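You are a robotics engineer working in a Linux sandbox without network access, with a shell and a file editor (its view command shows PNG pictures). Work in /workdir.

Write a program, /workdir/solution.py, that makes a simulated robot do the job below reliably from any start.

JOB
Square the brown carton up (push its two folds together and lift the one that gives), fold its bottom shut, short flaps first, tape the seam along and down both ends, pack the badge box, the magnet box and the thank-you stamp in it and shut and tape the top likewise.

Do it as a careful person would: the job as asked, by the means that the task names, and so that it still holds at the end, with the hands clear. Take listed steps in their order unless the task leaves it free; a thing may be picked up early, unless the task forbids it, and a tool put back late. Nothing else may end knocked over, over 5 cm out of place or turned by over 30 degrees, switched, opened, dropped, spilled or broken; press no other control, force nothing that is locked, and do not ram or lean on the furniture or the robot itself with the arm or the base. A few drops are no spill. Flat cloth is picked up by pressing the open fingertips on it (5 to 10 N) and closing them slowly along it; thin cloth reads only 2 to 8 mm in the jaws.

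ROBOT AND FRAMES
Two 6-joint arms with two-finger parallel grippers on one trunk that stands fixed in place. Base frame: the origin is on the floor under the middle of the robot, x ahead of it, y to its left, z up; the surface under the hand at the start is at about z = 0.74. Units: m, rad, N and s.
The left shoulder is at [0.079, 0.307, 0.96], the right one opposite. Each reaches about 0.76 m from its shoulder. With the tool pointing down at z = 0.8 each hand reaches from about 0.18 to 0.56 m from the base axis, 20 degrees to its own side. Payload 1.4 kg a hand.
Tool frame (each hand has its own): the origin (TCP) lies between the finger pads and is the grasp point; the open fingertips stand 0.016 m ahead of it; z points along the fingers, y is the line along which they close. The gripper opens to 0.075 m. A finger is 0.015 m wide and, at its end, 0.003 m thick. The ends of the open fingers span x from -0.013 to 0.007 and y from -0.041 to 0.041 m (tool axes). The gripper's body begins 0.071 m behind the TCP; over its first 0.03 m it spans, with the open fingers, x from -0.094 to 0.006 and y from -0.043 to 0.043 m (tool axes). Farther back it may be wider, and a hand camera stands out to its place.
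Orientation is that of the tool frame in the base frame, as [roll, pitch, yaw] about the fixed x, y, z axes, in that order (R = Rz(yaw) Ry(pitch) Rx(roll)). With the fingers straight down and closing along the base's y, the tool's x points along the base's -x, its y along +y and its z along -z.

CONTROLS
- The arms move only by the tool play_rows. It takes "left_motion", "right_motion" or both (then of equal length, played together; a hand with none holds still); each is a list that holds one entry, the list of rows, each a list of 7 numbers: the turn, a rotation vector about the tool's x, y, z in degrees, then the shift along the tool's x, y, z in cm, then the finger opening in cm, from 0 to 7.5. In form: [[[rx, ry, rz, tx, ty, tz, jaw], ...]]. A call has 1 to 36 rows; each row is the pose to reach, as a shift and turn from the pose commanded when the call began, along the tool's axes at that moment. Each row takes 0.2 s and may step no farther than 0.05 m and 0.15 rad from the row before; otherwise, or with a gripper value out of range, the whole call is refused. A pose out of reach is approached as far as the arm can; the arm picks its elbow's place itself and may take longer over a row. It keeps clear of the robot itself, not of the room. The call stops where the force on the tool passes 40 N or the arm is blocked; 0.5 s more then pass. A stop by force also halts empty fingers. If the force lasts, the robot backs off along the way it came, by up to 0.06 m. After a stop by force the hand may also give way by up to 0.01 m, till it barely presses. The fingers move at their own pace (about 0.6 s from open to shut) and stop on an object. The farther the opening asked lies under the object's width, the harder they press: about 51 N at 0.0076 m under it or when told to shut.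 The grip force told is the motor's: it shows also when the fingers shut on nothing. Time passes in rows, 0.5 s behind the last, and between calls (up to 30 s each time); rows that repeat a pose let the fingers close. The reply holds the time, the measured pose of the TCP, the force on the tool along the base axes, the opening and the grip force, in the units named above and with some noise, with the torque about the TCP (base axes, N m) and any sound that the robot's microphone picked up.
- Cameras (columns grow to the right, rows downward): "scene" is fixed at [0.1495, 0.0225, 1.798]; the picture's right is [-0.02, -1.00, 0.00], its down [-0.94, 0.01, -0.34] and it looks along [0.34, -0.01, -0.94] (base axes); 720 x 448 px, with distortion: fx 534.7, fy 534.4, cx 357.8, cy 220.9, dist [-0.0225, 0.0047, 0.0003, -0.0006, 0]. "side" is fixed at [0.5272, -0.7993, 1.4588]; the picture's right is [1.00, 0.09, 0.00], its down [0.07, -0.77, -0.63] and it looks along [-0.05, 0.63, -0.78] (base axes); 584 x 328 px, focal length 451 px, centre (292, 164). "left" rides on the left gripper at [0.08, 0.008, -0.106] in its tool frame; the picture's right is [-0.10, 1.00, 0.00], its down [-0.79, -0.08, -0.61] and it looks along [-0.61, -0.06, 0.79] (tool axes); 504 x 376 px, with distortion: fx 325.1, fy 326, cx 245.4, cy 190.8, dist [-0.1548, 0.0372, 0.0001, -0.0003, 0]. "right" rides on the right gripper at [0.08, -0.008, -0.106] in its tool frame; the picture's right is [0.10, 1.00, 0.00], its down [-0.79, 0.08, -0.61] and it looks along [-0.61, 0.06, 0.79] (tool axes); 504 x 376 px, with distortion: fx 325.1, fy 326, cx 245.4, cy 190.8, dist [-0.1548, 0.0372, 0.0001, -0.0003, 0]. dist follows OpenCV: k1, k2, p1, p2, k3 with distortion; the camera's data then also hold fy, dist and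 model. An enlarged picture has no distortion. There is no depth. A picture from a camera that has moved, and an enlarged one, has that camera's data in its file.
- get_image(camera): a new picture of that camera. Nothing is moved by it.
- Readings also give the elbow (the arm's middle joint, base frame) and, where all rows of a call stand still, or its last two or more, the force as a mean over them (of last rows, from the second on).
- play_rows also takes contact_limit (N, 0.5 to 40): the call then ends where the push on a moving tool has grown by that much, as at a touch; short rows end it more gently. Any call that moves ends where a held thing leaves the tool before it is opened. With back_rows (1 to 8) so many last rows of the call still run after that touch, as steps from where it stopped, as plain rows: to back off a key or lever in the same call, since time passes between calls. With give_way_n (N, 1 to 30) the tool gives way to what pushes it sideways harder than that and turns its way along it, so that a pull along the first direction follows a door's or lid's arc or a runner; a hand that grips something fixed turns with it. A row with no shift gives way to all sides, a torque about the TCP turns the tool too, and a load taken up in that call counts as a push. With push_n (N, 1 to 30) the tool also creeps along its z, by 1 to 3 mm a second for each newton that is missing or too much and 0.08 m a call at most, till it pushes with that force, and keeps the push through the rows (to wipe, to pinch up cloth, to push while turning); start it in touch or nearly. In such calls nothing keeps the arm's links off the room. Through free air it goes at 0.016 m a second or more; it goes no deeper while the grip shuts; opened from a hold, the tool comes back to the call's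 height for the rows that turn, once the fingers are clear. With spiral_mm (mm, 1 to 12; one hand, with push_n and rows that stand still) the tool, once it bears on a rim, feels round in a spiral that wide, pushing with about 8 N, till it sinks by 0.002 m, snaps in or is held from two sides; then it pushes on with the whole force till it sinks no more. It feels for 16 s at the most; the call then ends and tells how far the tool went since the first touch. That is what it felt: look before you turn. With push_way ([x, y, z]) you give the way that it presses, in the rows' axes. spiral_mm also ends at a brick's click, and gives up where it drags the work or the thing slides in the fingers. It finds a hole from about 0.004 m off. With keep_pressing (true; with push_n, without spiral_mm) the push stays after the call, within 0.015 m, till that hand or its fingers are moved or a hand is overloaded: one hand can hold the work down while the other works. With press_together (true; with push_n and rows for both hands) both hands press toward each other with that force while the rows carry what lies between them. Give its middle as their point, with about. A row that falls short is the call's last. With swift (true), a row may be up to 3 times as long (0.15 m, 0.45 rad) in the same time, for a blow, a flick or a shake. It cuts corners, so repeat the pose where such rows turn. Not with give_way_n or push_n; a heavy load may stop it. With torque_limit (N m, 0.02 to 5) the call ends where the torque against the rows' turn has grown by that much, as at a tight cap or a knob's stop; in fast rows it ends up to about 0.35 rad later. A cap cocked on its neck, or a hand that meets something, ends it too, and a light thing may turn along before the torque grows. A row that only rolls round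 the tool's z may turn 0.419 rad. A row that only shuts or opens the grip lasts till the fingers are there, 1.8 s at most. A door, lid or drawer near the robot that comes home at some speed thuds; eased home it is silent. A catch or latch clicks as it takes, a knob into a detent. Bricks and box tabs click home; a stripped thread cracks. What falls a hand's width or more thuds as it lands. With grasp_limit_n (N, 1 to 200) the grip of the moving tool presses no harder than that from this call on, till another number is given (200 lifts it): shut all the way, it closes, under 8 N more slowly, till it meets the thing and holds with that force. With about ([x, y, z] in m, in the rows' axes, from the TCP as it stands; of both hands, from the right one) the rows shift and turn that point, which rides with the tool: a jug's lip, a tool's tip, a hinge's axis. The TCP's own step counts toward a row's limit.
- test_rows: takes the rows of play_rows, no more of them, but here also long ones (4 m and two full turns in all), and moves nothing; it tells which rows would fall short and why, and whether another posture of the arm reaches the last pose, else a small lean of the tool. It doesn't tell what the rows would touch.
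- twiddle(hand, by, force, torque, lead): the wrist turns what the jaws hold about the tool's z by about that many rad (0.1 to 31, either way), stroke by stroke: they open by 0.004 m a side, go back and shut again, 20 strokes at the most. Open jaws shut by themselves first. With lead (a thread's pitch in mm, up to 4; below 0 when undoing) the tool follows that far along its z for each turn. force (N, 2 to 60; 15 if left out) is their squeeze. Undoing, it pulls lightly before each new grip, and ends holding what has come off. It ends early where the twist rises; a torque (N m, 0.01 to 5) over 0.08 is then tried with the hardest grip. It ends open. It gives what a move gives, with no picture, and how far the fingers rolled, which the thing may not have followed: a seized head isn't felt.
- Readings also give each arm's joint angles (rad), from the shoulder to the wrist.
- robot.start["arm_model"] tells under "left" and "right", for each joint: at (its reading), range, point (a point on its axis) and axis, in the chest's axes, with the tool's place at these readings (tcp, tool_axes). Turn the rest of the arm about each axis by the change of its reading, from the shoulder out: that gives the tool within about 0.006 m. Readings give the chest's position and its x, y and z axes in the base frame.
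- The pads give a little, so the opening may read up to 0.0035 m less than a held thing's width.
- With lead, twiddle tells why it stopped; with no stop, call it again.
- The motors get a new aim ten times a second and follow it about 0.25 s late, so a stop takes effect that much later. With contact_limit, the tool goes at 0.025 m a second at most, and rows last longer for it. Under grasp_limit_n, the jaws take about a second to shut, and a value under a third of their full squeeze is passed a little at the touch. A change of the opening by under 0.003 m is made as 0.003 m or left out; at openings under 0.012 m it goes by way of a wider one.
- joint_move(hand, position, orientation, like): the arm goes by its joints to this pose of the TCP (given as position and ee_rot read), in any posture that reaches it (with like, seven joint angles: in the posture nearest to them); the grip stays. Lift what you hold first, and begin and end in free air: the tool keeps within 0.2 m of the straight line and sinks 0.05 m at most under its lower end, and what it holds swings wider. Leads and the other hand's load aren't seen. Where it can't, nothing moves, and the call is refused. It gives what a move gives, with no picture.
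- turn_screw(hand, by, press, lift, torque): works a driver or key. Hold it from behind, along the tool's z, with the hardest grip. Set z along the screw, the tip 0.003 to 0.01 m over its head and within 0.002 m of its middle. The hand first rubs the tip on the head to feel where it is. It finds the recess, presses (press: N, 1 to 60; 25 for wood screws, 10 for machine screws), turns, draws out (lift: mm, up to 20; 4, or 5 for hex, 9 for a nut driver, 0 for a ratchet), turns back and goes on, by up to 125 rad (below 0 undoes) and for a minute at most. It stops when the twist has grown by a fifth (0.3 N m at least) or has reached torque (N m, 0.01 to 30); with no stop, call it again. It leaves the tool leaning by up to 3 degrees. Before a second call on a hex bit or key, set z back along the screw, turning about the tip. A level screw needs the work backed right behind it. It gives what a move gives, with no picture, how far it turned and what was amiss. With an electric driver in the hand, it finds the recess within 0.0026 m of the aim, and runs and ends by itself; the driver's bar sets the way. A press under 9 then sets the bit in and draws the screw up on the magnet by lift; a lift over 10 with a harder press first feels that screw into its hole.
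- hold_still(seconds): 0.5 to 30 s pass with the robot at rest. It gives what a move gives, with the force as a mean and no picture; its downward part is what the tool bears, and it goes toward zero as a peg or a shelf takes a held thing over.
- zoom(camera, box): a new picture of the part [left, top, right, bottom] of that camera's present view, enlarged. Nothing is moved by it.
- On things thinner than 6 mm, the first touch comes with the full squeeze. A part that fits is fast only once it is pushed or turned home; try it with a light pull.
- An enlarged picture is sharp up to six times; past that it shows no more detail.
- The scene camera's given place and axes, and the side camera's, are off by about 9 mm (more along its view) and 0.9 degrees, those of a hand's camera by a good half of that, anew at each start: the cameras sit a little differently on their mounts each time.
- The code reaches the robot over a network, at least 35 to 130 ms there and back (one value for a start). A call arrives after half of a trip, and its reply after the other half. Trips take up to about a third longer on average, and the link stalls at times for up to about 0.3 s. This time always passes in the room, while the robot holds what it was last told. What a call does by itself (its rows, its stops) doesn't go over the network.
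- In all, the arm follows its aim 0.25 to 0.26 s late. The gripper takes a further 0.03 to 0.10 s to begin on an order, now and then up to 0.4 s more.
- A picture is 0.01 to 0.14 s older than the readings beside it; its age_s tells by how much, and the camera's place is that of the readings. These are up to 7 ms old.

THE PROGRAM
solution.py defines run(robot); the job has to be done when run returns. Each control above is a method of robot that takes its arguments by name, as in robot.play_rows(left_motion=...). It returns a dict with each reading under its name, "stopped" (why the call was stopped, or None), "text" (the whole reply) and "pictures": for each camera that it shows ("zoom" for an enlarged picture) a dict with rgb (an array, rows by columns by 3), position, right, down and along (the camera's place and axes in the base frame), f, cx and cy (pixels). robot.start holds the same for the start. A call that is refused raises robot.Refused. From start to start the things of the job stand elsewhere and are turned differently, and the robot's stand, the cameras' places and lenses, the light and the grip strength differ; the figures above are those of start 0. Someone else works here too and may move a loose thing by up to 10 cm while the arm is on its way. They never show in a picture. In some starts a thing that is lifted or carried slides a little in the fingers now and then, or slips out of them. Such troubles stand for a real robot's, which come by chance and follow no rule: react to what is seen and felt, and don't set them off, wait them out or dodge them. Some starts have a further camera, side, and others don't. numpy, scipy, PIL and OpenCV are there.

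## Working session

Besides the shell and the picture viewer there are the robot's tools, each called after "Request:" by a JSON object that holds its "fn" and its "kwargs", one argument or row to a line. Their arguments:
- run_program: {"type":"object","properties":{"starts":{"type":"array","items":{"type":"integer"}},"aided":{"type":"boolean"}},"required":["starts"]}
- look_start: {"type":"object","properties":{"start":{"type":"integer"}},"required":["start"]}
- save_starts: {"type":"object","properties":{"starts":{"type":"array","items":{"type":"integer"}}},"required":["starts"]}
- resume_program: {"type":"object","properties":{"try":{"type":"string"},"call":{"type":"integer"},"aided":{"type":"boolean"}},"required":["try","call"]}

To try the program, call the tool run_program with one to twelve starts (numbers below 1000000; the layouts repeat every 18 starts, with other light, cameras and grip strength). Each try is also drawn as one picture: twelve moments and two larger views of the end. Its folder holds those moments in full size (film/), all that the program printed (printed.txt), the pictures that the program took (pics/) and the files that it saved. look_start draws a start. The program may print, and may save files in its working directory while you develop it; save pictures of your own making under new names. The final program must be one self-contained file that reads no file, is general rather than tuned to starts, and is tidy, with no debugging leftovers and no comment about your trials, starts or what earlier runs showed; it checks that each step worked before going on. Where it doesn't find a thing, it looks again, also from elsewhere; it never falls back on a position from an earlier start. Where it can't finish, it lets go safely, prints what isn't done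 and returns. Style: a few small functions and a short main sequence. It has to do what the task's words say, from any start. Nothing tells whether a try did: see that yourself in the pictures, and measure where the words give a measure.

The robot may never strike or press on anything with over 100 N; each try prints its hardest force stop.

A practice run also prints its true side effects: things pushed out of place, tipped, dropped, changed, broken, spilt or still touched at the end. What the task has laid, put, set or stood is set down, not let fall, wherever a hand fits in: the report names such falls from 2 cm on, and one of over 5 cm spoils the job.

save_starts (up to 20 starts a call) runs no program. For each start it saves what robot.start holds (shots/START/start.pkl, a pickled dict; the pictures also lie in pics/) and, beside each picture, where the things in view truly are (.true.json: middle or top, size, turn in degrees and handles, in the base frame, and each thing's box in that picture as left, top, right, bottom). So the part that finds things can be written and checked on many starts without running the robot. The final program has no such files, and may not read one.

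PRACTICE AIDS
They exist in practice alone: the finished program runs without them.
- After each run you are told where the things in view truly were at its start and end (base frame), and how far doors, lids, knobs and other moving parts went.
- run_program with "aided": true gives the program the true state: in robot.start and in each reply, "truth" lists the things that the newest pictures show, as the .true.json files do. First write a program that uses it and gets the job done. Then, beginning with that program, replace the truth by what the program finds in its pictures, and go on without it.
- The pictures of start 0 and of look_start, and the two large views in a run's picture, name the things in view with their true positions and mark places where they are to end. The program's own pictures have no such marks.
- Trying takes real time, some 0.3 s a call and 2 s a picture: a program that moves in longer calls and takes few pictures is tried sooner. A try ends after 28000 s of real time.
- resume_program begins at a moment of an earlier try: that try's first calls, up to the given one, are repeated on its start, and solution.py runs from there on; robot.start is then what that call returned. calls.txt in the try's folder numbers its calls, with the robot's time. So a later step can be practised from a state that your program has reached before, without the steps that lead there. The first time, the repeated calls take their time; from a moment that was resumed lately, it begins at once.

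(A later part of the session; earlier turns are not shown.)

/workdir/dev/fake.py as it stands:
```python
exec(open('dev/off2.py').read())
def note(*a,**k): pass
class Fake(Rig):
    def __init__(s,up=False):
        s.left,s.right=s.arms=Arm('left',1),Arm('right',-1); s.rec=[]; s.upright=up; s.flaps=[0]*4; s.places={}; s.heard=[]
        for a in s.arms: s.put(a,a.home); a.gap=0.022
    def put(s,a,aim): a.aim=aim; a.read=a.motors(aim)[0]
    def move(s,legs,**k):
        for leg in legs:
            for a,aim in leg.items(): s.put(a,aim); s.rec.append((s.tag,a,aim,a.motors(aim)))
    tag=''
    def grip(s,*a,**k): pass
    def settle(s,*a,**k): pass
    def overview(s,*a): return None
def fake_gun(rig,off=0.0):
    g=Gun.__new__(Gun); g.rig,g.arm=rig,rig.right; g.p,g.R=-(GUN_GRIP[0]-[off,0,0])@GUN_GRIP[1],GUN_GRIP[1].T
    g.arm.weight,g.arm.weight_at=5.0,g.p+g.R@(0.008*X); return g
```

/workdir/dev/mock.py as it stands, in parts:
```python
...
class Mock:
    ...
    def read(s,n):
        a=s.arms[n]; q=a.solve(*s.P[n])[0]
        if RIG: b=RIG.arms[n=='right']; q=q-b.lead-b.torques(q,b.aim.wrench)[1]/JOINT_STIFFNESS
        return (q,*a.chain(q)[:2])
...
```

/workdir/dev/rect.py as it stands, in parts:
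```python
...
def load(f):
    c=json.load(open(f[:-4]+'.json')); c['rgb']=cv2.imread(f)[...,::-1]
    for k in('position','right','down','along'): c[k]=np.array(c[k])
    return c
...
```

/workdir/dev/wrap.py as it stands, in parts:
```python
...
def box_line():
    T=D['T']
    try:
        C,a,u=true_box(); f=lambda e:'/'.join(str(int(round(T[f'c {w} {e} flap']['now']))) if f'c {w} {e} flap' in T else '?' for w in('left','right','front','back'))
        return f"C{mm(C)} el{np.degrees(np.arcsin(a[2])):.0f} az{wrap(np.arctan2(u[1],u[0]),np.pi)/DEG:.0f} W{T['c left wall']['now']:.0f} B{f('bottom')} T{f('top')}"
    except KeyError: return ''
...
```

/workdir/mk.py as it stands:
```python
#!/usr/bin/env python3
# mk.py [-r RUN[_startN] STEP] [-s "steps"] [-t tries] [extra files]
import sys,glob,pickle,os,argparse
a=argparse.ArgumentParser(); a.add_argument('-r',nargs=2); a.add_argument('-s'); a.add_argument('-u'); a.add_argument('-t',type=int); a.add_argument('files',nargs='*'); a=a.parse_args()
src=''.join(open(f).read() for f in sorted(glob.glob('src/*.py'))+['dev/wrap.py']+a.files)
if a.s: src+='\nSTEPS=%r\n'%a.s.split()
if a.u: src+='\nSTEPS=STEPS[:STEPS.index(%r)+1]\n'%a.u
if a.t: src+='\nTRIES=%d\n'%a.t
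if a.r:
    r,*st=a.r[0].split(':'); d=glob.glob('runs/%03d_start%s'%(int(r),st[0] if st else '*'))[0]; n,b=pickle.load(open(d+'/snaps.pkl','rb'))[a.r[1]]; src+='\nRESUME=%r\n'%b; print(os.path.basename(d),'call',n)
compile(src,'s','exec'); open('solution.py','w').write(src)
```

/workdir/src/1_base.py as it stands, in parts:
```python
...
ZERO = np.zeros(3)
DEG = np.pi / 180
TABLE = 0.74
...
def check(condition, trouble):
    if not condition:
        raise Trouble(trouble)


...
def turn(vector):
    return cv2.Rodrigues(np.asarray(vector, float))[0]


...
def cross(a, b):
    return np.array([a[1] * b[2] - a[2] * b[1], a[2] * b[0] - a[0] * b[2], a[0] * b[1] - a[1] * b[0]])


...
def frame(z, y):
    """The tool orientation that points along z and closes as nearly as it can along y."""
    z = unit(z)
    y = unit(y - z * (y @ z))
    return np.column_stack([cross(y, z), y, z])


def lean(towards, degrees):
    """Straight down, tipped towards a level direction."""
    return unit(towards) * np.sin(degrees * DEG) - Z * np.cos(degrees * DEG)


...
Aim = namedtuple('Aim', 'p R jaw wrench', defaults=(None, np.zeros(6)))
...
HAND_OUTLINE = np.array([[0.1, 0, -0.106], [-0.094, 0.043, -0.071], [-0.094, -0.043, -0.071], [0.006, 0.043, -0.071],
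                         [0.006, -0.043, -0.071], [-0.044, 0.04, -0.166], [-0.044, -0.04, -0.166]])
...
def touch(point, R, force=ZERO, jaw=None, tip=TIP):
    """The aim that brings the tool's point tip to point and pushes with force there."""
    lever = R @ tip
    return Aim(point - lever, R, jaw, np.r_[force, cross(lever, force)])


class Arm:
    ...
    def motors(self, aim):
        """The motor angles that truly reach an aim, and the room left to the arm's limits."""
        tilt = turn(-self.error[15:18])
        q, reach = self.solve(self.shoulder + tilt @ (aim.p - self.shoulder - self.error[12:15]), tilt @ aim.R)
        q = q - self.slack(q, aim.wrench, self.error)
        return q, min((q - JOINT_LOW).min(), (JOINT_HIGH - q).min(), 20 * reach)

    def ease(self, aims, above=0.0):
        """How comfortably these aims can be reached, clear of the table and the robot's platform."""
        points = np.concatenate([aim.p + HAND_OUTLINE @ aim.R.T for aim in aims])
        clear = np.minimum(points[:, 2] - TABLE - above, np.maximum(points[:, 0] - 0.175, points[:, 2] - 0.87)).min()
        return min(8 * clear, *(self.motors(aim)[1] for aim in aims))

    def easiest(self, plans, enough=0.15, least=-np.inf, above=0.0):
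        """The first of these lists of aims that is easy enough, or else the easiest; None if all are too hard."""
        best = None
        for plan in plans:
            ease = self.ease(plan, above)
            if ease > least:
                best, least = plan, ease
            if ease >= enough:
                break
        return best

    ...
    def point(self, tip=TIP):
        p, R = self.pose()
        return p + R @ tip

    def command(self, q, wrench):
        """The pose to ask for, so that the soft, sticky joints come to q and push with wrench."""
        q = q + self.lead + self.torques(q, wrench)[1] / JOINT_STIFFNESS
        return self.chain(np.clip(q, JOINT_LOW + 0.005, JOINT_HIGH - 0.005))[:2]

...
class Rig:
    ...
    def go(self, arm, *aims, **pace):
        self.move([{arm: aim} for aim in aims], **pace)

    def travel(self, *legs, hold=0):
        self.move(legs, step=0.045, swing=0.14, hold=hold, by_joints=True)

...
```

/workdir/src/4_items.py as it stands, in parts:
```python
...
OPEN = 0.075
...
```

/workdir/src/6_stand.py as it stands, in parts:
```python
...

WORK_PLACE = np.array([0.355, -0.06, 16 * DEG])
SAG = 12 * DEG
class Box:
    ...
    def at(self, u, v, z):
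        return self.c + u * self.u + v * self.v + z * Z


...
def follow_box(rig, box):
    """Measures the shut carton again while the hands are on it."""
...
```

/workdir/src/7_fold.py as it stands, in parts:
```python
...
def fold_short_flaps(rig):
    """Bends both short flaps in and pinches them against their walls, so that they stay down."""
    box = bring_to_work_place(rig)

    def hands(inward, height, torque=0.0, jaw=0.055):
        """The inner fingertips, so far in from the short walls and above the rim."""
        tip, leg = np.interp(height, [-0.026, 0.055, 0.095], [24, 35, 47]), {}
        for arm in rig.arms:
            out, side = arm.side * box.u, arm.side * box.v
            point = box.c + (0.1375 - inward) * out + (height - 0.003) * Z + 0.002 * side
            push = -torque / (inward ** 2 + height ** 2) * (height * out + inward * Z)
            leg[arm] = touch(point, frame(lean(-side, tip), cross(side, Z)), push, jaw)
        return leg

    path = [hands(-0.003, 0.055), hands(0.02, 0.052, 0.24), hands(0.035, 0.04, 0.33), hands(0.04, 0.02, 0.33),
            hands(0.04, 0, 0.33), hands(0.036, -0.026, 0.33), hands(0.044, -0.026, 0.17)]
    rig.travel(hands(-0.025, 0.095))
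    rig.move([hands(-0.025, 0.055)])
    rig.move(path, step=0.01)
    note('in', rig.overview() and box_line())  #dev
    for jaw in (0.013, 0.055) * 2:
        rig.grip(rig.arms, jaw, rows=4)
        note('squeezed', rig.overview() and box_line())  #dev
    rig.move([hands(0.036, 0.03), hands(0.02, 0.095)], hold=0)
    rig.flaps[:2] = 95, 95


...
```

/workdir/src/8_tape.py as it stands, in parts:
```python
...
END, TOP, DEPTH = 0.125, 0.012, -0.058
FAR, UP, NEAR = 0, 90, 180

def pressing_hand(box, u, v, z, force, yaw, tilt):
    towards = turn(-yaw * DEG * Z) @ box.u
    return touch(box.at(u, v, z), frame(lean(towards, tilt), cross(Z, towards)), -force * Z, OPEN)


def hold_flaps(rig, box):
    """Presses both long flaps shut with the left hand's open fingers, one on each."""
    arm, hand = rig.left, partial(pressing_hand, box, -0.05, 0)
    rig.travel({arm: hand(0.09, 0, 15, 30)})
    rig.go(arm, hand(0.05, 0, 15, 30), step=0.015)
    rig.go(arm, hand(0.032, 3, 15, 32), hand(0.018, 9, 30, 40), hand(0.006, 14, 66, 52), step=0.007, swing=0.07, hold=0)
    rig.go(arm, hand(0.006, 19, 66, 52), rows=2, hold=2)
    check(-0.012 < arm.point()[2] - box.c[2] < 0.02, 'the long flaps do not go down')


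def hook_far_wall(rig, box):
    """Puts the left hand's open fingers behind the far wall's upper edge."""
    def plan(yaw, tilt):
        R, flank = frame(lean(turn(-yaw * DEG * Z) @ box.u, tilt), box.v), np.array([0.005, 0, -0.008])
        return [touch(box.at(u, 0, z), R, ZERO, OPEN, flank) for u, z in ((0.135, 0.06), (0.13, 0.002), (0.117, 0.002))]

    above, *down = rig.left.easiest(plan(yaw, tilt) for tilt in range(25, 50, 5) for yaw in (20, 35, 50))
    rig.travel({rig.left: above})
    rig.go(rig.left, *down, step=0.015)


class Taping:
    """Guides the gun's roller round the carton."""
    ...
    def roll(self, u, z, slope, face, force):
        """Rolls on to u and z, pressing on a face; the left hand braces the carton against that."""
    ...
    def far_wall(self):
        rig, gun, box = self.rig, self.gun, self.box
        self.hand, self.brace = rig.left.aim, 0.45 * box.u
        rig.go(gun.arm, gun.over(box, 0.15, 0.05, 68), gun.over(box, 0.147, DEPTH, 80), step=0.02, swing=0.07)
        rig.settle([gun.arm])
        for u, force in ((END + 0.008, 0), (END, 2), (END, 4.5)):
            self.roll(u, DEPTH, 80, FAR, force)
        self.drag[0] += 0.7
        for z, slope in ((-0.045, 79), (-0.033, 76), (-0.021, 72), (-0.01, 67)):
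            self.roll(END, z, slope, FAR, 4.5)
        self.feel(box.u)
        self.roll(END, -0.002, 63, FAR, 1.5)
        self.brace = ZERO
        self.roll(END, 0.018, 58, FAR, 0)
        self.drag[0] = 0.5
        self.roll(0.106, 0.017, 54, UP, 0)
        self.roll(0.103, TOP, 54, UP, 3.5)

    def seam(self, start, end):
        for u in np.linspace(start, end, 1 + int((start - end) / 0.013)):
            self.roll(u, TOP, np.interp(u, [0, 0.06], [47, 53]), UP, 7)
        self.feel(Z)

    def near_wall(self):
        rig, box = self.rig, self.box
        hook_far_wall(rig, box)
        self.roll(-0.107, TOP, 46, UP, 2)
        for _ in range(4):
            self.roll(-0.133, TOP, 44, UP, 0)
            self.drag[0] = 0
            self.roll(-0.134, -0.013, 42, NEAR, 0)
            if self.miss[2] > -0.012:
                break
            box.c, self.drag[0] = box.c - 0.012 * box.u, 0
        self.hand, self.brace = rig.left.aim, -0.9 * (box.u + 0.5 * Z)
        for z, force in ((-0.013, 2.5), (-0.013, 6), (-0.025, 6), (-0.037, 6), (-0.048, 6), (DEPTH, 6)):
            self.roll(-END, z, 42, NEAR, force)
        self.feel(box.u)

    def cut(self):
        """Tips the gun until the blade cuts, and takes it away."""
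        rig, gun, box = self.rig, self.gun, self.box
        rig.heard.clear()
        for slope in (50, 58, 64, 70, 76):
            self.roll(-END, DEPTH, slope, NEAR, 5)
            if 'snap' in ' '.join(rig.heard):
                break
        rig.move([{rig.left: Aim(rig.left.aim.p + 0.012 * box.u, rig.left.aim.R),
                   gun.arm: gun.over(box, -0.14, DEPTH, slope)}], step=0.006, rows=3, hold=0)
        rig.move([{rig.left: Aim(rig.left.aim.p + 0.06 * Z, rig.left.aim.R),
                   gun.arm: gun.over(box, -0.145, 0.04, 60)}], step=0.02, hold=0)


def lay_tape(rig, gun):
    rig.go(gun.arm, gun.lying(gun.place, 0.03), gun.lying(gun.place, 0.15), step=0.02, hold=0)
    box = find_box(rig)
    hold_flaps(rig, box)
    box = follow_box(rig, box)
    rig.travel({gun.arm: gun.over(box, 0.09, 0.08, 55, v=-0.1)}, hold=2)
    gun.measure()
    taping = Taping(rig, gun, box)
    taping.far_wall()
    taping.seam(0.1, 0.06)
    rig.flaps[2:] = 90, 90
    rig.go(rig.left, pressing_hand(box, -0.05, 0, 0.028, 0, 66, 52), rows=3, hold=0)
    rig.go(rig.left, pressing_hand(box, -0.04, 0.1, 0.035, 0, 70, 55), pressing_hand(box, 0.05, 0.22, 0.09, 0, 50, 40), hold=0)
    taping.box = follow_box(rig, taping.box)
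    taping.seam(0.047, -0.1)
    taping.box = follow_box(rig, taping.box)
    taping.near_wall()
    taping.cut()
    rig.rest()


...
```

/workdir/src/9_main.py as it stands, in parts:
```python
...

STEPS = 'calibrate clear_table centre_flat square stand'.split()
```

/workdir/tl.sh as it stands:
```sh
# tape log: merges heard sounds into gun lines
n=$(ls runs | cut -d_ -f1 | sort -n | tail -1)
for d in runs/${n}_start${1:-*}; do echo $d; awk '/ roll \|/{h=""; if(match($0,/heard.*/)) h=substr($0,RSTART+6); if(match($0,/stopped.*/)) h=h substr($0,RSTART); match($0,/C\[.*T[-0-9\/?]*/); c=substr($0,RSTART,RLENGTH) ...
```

```bash
cd /workdir && tail -8 runs/072*/log.txt | cut -c1-500
```

```text
#235 382s rest C[358 -63 866] el-90 az16 W87 B97/96/46/46 T0/0/1/1
#236 385s reach |l[314 300 1049] e[-2 -1 2]1d F[0 2 2] g75 C[358 -63 866] el-90 az16 W87 B97/96/46/46 T0/0/1/1
[0.296 0.299 1.065] [] None
[0.817 0.304 1.038] ['left hand out of reach, approached as far as the arm can:row 14 (row 14: the arm is stretched; short by 0.039 m and 0.0 rad)'] None
[0.815 0.304 1.017] [] stopped in row 3 (left hand): the arm was blocked; the commanded pose is now the measured one
[0.624 0.301 1.026] [] None
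#237 395s reach C[358 -63 866] el-90 az16 W87 B97/96/46/46 T0/0/1/1
== end #237 395s C[358 -63 866] el-90 az16 W87 B97/96/46/46 T0/0/1/1
```

```bash
cd /workdir && cat > /tmp/a.py <<'EOF'
exec(open('dev/fake.py').read())
data=pickle.load(open('runs/070_start5/probe.pkl','rb'))
rows=[]
for p,R,t in data:
    c=p+R@HAND_OUTLINE[0]; rows.append((round(1000*c[0]),round(1000*c[2]),round(1000*c[1]),'B' if 'body' in t else 'o'))
print(sorted([r for r in rows if r[0]<200 and r[1]<930]))
EOF
python3 /tmp/a.py
```

```text
[(129, 811, 130, 'B'), (133, 877, 123, 'o'), (137, 843, 111, 'B'), (138, 811, 114, 'B'), (142, 878, 108, 'o'), (142, 910, 102, 'o'), (145, 843, 98, 'B'), (147, 812, 152, 'B'), (147, 813, 97, 'B'), (149, 911, 90, 'o'), (150, 880, 92, 'o'), (151, 808, 128, 'B'), (152, 845, 84, 'B'), (152, 877, 145, 'o'), (156, 914, 78, 'o'), (157, 812, 135, 'B'), (158, 844, 133, 'B'), (159, 818, 74, 'B'), (161, 809, 112, 'B'), (161, 840, 109, 'B'), (161, 878, 130, 'o'), (162, 887, 71, 'o'), (163, 849, 66, 'o'), (164, 911, 124, 'o'), (166, 919, 62, 'o'), (167, 813, 119, 'B'), (167, 844, 119, 'o'), (170, 809, 148, 'o'), (170, 841, 96, 'o'), (171, 881, 114, 'o'), (172, 811, 96, 'o'), (172, 912, 113, 'o'), (174, 805, 125, 'o'), (175, 845, 106, 'o'), (178, 810, 165, 'B'), (179, 843, 83, 'o'), (179, 914, 100, 'o'), (181, 809, 132, 'o'), (181, 817, 96, 'o'), (183, 841, 130, 'o'), (183, 876, 158, 'o'), (184, 886, 93, 'o'), (185, 806, 109, 'o'), (186, 816, 73, 'o'), (186, 837, 106, 'o'), (186, 849, 87, 'o'), (189, 810, 150, 'o'), (190, 919, 84, 'o'), (191, 847, 65, 'o'), (192, 811, 116, 'o'), (192, 841, 117, 'o'), (192, 843, 149, 'o'), (193, 805, 144, 'o'), (194, 877, 144, 'o'), (195, 838, 94, 'o'), (197, 808, 94, 'o'), (199, 910, 141, 'o')]
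```

```bash
cd /workdir && cat > dev/sub.py <<'EOF'
def sub(f,a,b):
    import glob
    f=glob.glob('/workdir/src/%s*.py'%f)[0] if len(str(f))<3 else f
    s=open(f).read(); assert s.count(a)==1,(f,a,s.count(a)); open(f,'w').write(s.replace(a,b))
def cutsub(f,a,b,new):
    import glob
    f=glob.glob('/workdir/src/%s*.py'%f)[0] if len(str(f))<3 else f
    s=open(f).read(); assert s.count(a)==1,(f,a,s.count(a)); i=s.index(a); j=s.index(b,i+1) if b else len(s); open(f,'w').write(s[:i]+new+s[j:])
EOF
python3 - <<'EOF'
exec(open('dev/sub.py').read())
cutsub(1,'    def ease(self','    def easiest','''    def ease(self, aims, above=0.0):
        """How comfortably these aims can be reached, clear of the table and the robot's platform."""
        rooms = []
        for aim in aims:
            q, room = self.motors(aim)
            p, R = self.command(q, aim.wrench)
            asked, meant = p + HAND_OUTLINE @ R.T, aim.p + HAND_OUTLINE @ aim.R.T
            rooms += [room, 8 * np.maximum(asked[:, 0] - 0.175, asked[:, 2] - 0.87).min(),
                      8 * (meant[:, 2].min() - TABLE - above)]
        return min(rooms)

''')
sub(6,'[0.355, -0.06, 16 * DEG]','[0.357, -0.032, 17 * DEG]')
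cutsub(8,'def pressing_hand','def hook_far_wall','''def hold_flaps(rig, box):
    """Presses both long flaps shut with the left hand's open fingers, one on each."""
    def hand(z, force, yaw, tilt):
        towards = turn(-yaw * DEG * Z) @ box.u
        return touch(box.at(-0.04, 0, z), frame(lean(towards, tilt), cross(Z, towards)), -force * Z, OPEN)

    arm = rig.left
    held = arm.easiest(([hand(0.006, force, yaw, tilt) for force in (14, 19, 19)]
                        for tilt in (54, 51, 48, 45, 42) for yaw in (62, 70)), enough=0.04)
    rig.travel({arm: hand(0.09, 0, 15, 30)})
    rig.go(arm, hand(0.05, 0, 15, 30), step=0.015)
    rig.go(arm, hand(0.032, 3, 15, 32), hand(0.018, 9, 30, 40), *held, step=0.007, swing=0.07, hold=2)
    check(-0.012 < arm.point()[2] - box.c[2] < 0.02, 'the long flaps do not go down')


def leave_flaps(rig, box):
    p, R = rig.left.aim[:2]
    rig.go(rig.left, Aim(p + 0.014 * Z, R), rows=3, hold=0)
    rig.go(rig.left, Aim(p + 0.1 * box.v + 0.02 * Z, R), Aim(p + 0.22 * box.v + 0.08 * (box.u + Z), R), hold=0)


''')
sub(8,'''        self.roll(END, -0.002, 63, FAR, 1.5)
        self.brace = ZERO
        self.roll(END, 0.018, 58, FAR, 0)
        self.drag[0] = 0.5
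        self.roll(0.106, 0.017, 54, UP, 0)
        self.roll(0.103, TOP, 54, UP, 3.5)

    def seam(self, start, end):
        for u in np.linspace(start, end, 1 + int((start - end) / 0.013)):
            self.roll(u, TOP, np.interp(u, [0, 0.06], [47, 53]), UP, 7)
''','''        self.drag[0] -= 0.5
        self.roll(END, -0.002, 64, FAR, 1.5)
        self.brace = ZERO
        self.roll(END - 0.004, 0.014, 62, FAR, 0)
        self.drag[0] = 0.5
        self.roll(0.106, 0.017, 62, UP, 0)
        self.roll(0.103, TOP, 62, UP, 3.5)

    def seam(self, start, end):
        for u in np.linspace(start, end, 1 + int((start - end) / 0.012)):
            self.roll(u, TOP, np.interp(u, [-0.1, 0.06], [53, 62]), UP, np.interp(u, [0.03, 0.06], [7, 10]))
''')
sub(8,'self.roll(-0.107, TOP, 46, UP, 2)','self.roll(-0.103, TOP, 52, UP, 2)')
sub(8,'self.roll(-0.133, TOP, 44, UP, 0)','self.roll(-0.133, TOP, 50, UP, 0)')
sub(8,'self.roll(-0.134, -0.013, 42, NEAR, 0)','self.roll(-0.134, -0.013, 47, NEAR, 0)')
sub(8,'self.roll(-END, z, 42, NEAR, force)','self.roll(-END, z, 47, NEAR, force)')
sub(8,'for slope in (50, 58, 64, 70, 76)','for slope in (54, 60, 65, 70, 76)')
cutsub(8,'    taping.seam(0.1, 0.06)','    taping.box = follow_box(rig, taping.box)\n    taping.near','''    taping.seam(0.1, 0.075)
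    rig.flaps[2:] = 90, 90
    leave_flaps(rig, box)
    taping.box = follow_box(rig, taping.box)
    taping.seam(0.062, -0.095)
''')
sub(9,"'calibrate clear_table centre_flat square stand'","'calibrate clear_table centre_flat square stand fold_short_flaps fold_long_flaps tape'")
EOF
./mk.py -t 1
```

```text
(no output)
```

Request:
{"fn": "run_program", "kwargs": {
  "starts": [5],
  "aided": true
}}

```text
start 5: the program ran to its end; ended at 248 s after 152 calls; force stops 0; side effects: none; picture: runs/073_start5/film.png
truly, at the start (base frame, m): badge box middle [0.568, 0.063, 0.755], turned -179.0 degrees; brown carton inside top [0.39, -0.209, 0.818], turned -117.0 degrees; magnet box middle [0.428, 0.013, 0.757], turned 23.0 degrees; thank-you stamp middle [0.595, -0.097, 0.752], turned -149.0 degrees; brown carton back wall middle [0.362, -0.363, 0.751], turned to 178.0 degrees (shut 90.0, open 0.0); brown carton back bottom flap middle [0.283, -0.323, 0.751], turned to 0.0 degrees (shut 90.0, open 0.0); brown carton right wall middle [0.346, -0.395, 0.744], turned to 2.0 degrees (shut 90.0, open 0.0); brown carton right bottom flap middle [0.27, -0.356, 0.744], turned to -0.0 degrees (shut 90.0, open 0.0); brown carton back top flap middle [0.441, -0.403, 0.751], turned to 0.0 degrees (shut 90.0, open 0.0); brown carton right top flap middle [0.421, -0.433, 0.744], turned to -0.0 degrees (shut 90.0, open 0.0); brown carton front bottom flap middle [0.35, -0.189, 0.742], turned to 0.0 degrees (shut 90.0, open 0.0); brown carton left wall middle [0.446, -0.198, 0.748], turned to 2.0 degrees (shut 90.0, open 0.0); brown carton left bottom flap middle [0.37, -0.16, 0.748], turned to 0.0 degrees (shut 90.0, open 0.0); brown carton front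 top flap middle [0.509, -0.27, 0.742], turned to 0.0 degrees (shut 90.0, open 0.0); brown carton left top flap middle [0.521, -0.237, 0.748], turned to 0.0 degrees (shut 90.0, open 0.0); teal tape gun middle [0.556, -0.662, 0.769], turned 19.0 degrees
truly, at the end (base frame, m): brown carton middle [0.337, 0.044, 0.866], turned -159.0 degrees; badge box middle [0.408, 0.321, 0.755], turned 179.0 degrees; brown carton inside top [0.364, -0.027, 0.911], turned -159.0 degrees; magnet box middle [0.304, 0.322, 0.757], turned 0.0 degrees; thank-you stamp middle [0.507, 0.32, 0.752], turned -180.0 degrees; brown carton back bottom flap middle [0.387, -0.104, 0.955], turned to -5.2 degrees (shut 90.0, open 0.0); brown carton front bottom flap middle [0.336, 0.045, 0.955], turned to -0.5 degrees (shut 90.0, open 0.0); brown carton back wall middle [0.386, -0.101, 0.866], turned to 92.6 degrees (shut 90.0, open 0.0); brown carton right bottom flap middle [0.293, -0.057, 0.907], turned to 99.1 degrees (shut 90.0, open 0.0); brown carton right wall middle [0.257, -0.069, 0.866], turned to 87.4 degrees (shut 90.0, open 0.0); brown carton back top flap middle [0.386, -0.101, 0.778], turned to 1.0 degrees (shut 90.0, open 0.0); brown carton right top flap middle [0.257, -0.069, 0.782], turned to -0.0 degrees (shut 90.0, open 0.0); brown carton left bottom flap middle [0.43, 0.0, 0.908], turned to 98.2 degrees (shut 90.0, open 0.0); brown carton front top flap middle [0.337, 0.044, 0.778], turned to 0.1 degrees (shut 90.0, open 0.0); brown carton left wall middle [0.466, 0.012, 0.866], turned to 87.4 degrees (shut 90.0, open 0.0)
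truly, parts that move: brown carton back wall turns from 90 (shut) to 0 (open) degrees: 178 at the start, 45 to 178 on the way, 92.6 at the end; brown carton back bottom flap turns from 90 (shut) to 0 (open) degrees: 0 at the start, -21.8 to 0 on the way, -5.2 at the end; brown carton right wall turns from 90 (shut) to 0 (open) degrees: 2 at the start, 2 to 135 on the way, 87.4 at the end; brown carton right bottom flap turns from 90 (shut) to 0 (open) degrees: -0 at the start, -0 to 164.8 on the way, 99.1 at the end; brown carton back top flap turns from 90 (shut) to 0 (open) degrees: 0 at the start, 0 to 1.1 on the way, 1 at the end; brown carton right top flap turns from 90 (shut) to 0 (open) degrees: -0 at the start, -0 to -0 on the way, -0 at the end; brown carton front bottom flap turns from 90 (shut) to 0 (open) degrees: 0 at the start, -1.4 to 0.1 on the way, -0.5 at the end; brown carton left wall turns from 90 (shut) to 0 (open) degrees: 2 at the start, 2 to 135 on the way, 87.4 at the end
fold_short_flaps: stopped in row 2 (left hand): the held thing left the tool; the commanded pose is now the measured one
```

```bash
cd /workdir && grep -E "^==|TROUBLE" runs/073*/log.txt | cut -c1-200;  ./tl.sh | sed -n '/== tape/,$p' | tail -n +9
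```

```text
== calibrate #0 0s C[396 -296 746] el0 az63 W2 B0/0/0/0 T0/0/0/0
== clear_table #63 55s C[391 -296 746] el0 az63 W2 B0/0/0/0 T0/0/0/0
== centre_flat #88 108s C[391 -296 746] el0 az63 W2 B0/0/0/0 T0/0/0/0
== square #105 142s C[397 -73 746] el0 az90 W2 B0/0/0/0 T0/0/0/0
== stand #126 199s C[400 -8 818] el0 az87 W89 B0/0/0/0 T0/0/0/0
== fold_short_flaps #136 223s C[365 -24 866] el-90 az17 W88 B0/0/0/-5 T0/0/1/0
  TROUBLE fold_short_flaps stopped in row 2 (left hand): the held thing left the tool; the commanded pose is now the measured one
== FAILED fold_short_flaps
```

```bash
cd /workdir && sed -n '/== fold_short/,$p' runs/073*/log.txt | cut -c1-240
```

```text
== fold_short_flaps #136 223s C[365 -24 866] el-90 az17 W88 B0/0/0/-5 T0/0/1/0
#137 226s rest C[365 -24 866] el-90 az17 W88 B0/0/0/-5 T0/0/1/0
#138 pic scene find_box
  box [364 -27] [17 88 0 1 0 1 -5] 0.78 0.95 true C[365 -24 866] el-90 az17 W88 B0/0/0/-5 T0/0/1/0
#139 230s fold_short_flaps |l[516 23 1004] e[-3 1 -4]1d F[-4 0 -3] g55 |r[210 -80 1005] e[0 -3 -4]2d F[0 0 2] g55 C[365 -24 866] el-90 az17 W88 B0/0/0/-5 T0/0/1/0
#140 231s fold_short_flaps |l[519 22 969] e[0 0 0]0d F[-3 2 -1] g55 |r[210 -78 965] e[0 -1 -3]1d F[0 0 0] g55 C[365 -24 866] el-90 az17 W88 B0/0/0/-5 T0/0/1/0
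#141 236s fold_short_flaps |l[453 8 878] e[0 6 -9]1d F[4 -2 3] g55 |r[268 -61 883] e[-8 -4 -4]2d F[-1 -1 2] g55 C[359 -26 866] el-90 az20 W91 B137/132/-1/-5 T0/0/0/1
#142 pic scene fold_short_flaps
  in C[359 -26 866] el-90 az20 W91 B137/132/-1/-5 T0/0/0/1
#143 237s fold_short_flaps |l[460 11 877] e[6 9 -10]2d F[1 0 0] g12 |r[260 -65 884] e[-15 -8 -3]4d F[0 1 0] g14 C[359 -26 866] el-90 az21 W88 B169/165/0/-5 T0/0/0/1 stopped:stopped in row 2 (left hand): the held thing left the tool; the com
  TROUBLE fold_short_flaps stopped in row 2 (left hand): the held thing left the tool; the commanded pose is now the measured one
#144 239s back_off |l[460 12 876] e[0 0 0]0d F[0 0 0] g75 |r[260 -65 884] e[1 1 0]0d F[0 0 2] g75 C[359 -26 866] el-90 az21 W88 B136/131/0/-5 T0/0/0/1
#145 240s withdraw |l[460 12 876] e[0 0 0]0d F[0 0 2] g75 |r[260 -65 884] e[1 1 0]0d F[-1 -1 1] g75 C[359 -26 866] el-90 az21 W88 B136/131/0/-5 T0/0/0/1
#146 241s withdraw |l[456 17 898] e[-1 -4 -21]1d F[-2 -1 0] g75 |r[260 -65 884] e[1 1 0]0d F[0 0 0] g75 C[359 -26 866] el-90 az22 W87 B113/131/0/-5 T0/0/0/1
#147 242s withdraw |l[460 13 1007] e[4 -4 5]3d F[-4 2 -3] g75 |r[260 -65 884] e[1 1 0]0d F[0 0 2] g75 C[359 -26 866] el-90 az22 W87 B105/131/0/-5 T0/0/0/1
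#148 243s withdraw |l[456 15 1007] e[0 -2 5]1d F[-3 2 -2] g75 |r[260 -65 884] e[0 0 0]0d F[0 1 1] g75 C[359 -26 866] el-90 az22 W87 B105/130/0/-5 T0/0/0/1
#149 244s withdraw |l[456 15 1007] e[0 -2 5]1d F[-3 2 -2] g75 |r[267 -69 916] e[2 5 -11]0d F[0 0 -1] g75 C[356 -28 866] el-90 az21 W87 B100/101/0/-5 T0/0/0/1
#150 245s withdraw |l[456 15 1007] e[0 -2 5]1d F[-4 3 -2] g75 |r[274 -62 1008] e[6 6 -4]2d F[0 -1 -1] g75 C[356 -28 866] el-90 az21 W87 B98/99/0/-5 T0/0/0/1
#151 246s back_off |r[267 -68 1008] e[0 0 -4]0d F[-2 -1 -2] g75 C[356 -28 866] el-90 az21 W87 B98/99/0/-5 T0/0/0/1
#152 248s back_off C[356 -28 866] el-90 az21 W87 B98/99/0/-5 T0/0/0/1
== FAILED fold_short_flaps
```

```bash
cd /workdir && python3 - <<'EOF'
exec(open('dev/sub.py').read())
sub(7,'''        rig.grip(rig.arms, jaw, rows=4)
        note('squeezed', rig.overview() and box_line())  #dev
''','''        with suppress(Trouble):
            rig.grip(rig.arms, jaw, rows=4)
''')
sub(7,"    note('in', rig.overview() and box_line())  #dev\n","")
EOF
./mk.py -r 73 fold_short_flaps -t 1
```

```text
073_start5 call 136
```

Request:
{"fn": "resume_program", "kwargs": {
  "try": "073_start5",
  "call": 136,
  "aided": true
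}}

```text
start 5: the program ran to its end; ended at 545 s after 198 calls; force stops 0; side effects: none; picture: runs/074_start5/film.png
truly, at the start (base frame, m): badge box middle [0.568, 0.063, 0.755], turned -179.0 degrees; brown carton inside top [0.39, -0.209, 0.818], turned -117.0 degrees; magnet box middle [0.428, 0.013, 0.757], turned 23.0 degrees; thank-you stamp middle [0.595, -0.097, 0.752], turned -149.0 degrees; brown carton back wall middle [0.362, -0.363, 0.751], turned to 178.0 degrees (shut 90.0, open 0.0); brown carton back bottom flap middle [0.283, -0.323, 0.751], turned to 0.0 degrees (shut 90.0, open 0.0); brown carton right wall middle [0.346, -0.395, 0.744], turned to 2.0 degrees (shut 90.0, open 0.0); brown carton right bottom flap middle [0.27, -0.356, 0.744], turned to -0.0 degrees (shut 90.0, open 0.0); brown carton back top flap middle [0.441, -0.403, 0.751], turned to 0.0 degrees (shut 90.0, open 0.0); brown carton right top flap middle [0.421, -0.433, 0.744], turned to -0.0 degrees (shut 90.0, open 0.0); brown carton front bottom flap middle [0.35, -0.189, 0.742], turned to 0.0 degrees (shut 90.0, open 0.0); brown carton left wall middle [0.446, -0.198, 0.748], turned to 2.0 degrees (shut 90.0, open 0.0); brown carton left bottom flap middle [0.37, -0.16, 0.748], turned to 0.0 degrees (shut 90.0, open 0.0); brown carton front top flap middle [0.509, -0.27, 0.742], turned to 0.0 degrees (shut 90.0, open 0.0); brown carton left top flap middle [0.521, -0.237, 0.748], turned to 0.0 degrees (shut 90.0, open 0.0); teal tape gun middle [0.556, -0.662, 0.769], turned 19.0 degrees
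truly, at the end (base frame, m): brown carton middle [0.295, 0.005, 0.866], turned 179.0 degrees; badge box middle [0.408, 0.321, 0.755], turned 179.0 degrees; brown carton inside top [0.294, -0.072, 0.911], turned 179.0 degrees; magnet box middle [0.304, 0.322, 0.757], turned 0.0 degrees; thank-you stamp middle [0.507, 0.32, 0.752], turned -180.0 degrees; teal tape gun middle [0.542, -0.659, 0.769], turned 19.0 degrees; brown carton front bottom flap middle [0.294, -0.034, 0.917], turned to 90.2 degrees (shut 90.0, open 0.0)
truly, parts that move: brown carton back wall turns from 90 (shut) to 0 (open) degrees: 178 at the start, 45 to 178 on the way, 88 at the end; brown carton back bottom flap turns from 90 (shut) to 0 (open) degrees: 0 at the start, -21.8 to 90.5 on the way, 90.1 at the end; brown carton right wall turns from 90 (shut) to 0 (open) degrees: 2 at the start, 2 to 135 on the way, 92 at the end; brown carton right bottom flap turns from 90 (shut) to 0 (open) degrees: -0 at the start, -0 to 165.6 on the way, 93.6 at the end; brown carton back top flap turns from 90 (shut) to 0 (open) degrees: 0 at the start, -1.3 to 2.3 on the way, 1.2 at the end; brown carton right top flap turns from 90 (shut) to 0 (open) degrees: -0 at the start, -0 to 0.1 on the way, 0.1 at the end; brown carton front bottom flap turns from 90 (shut) to 0 (open) degrees: 0 at the start, -1.5 to 90.4 on the way, 90.2 at the end; brown carton left wall turns from 90 (shut) to 0 (open) degrees: 2 at the start, 2 to 135 on the way, 92 at the end
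```

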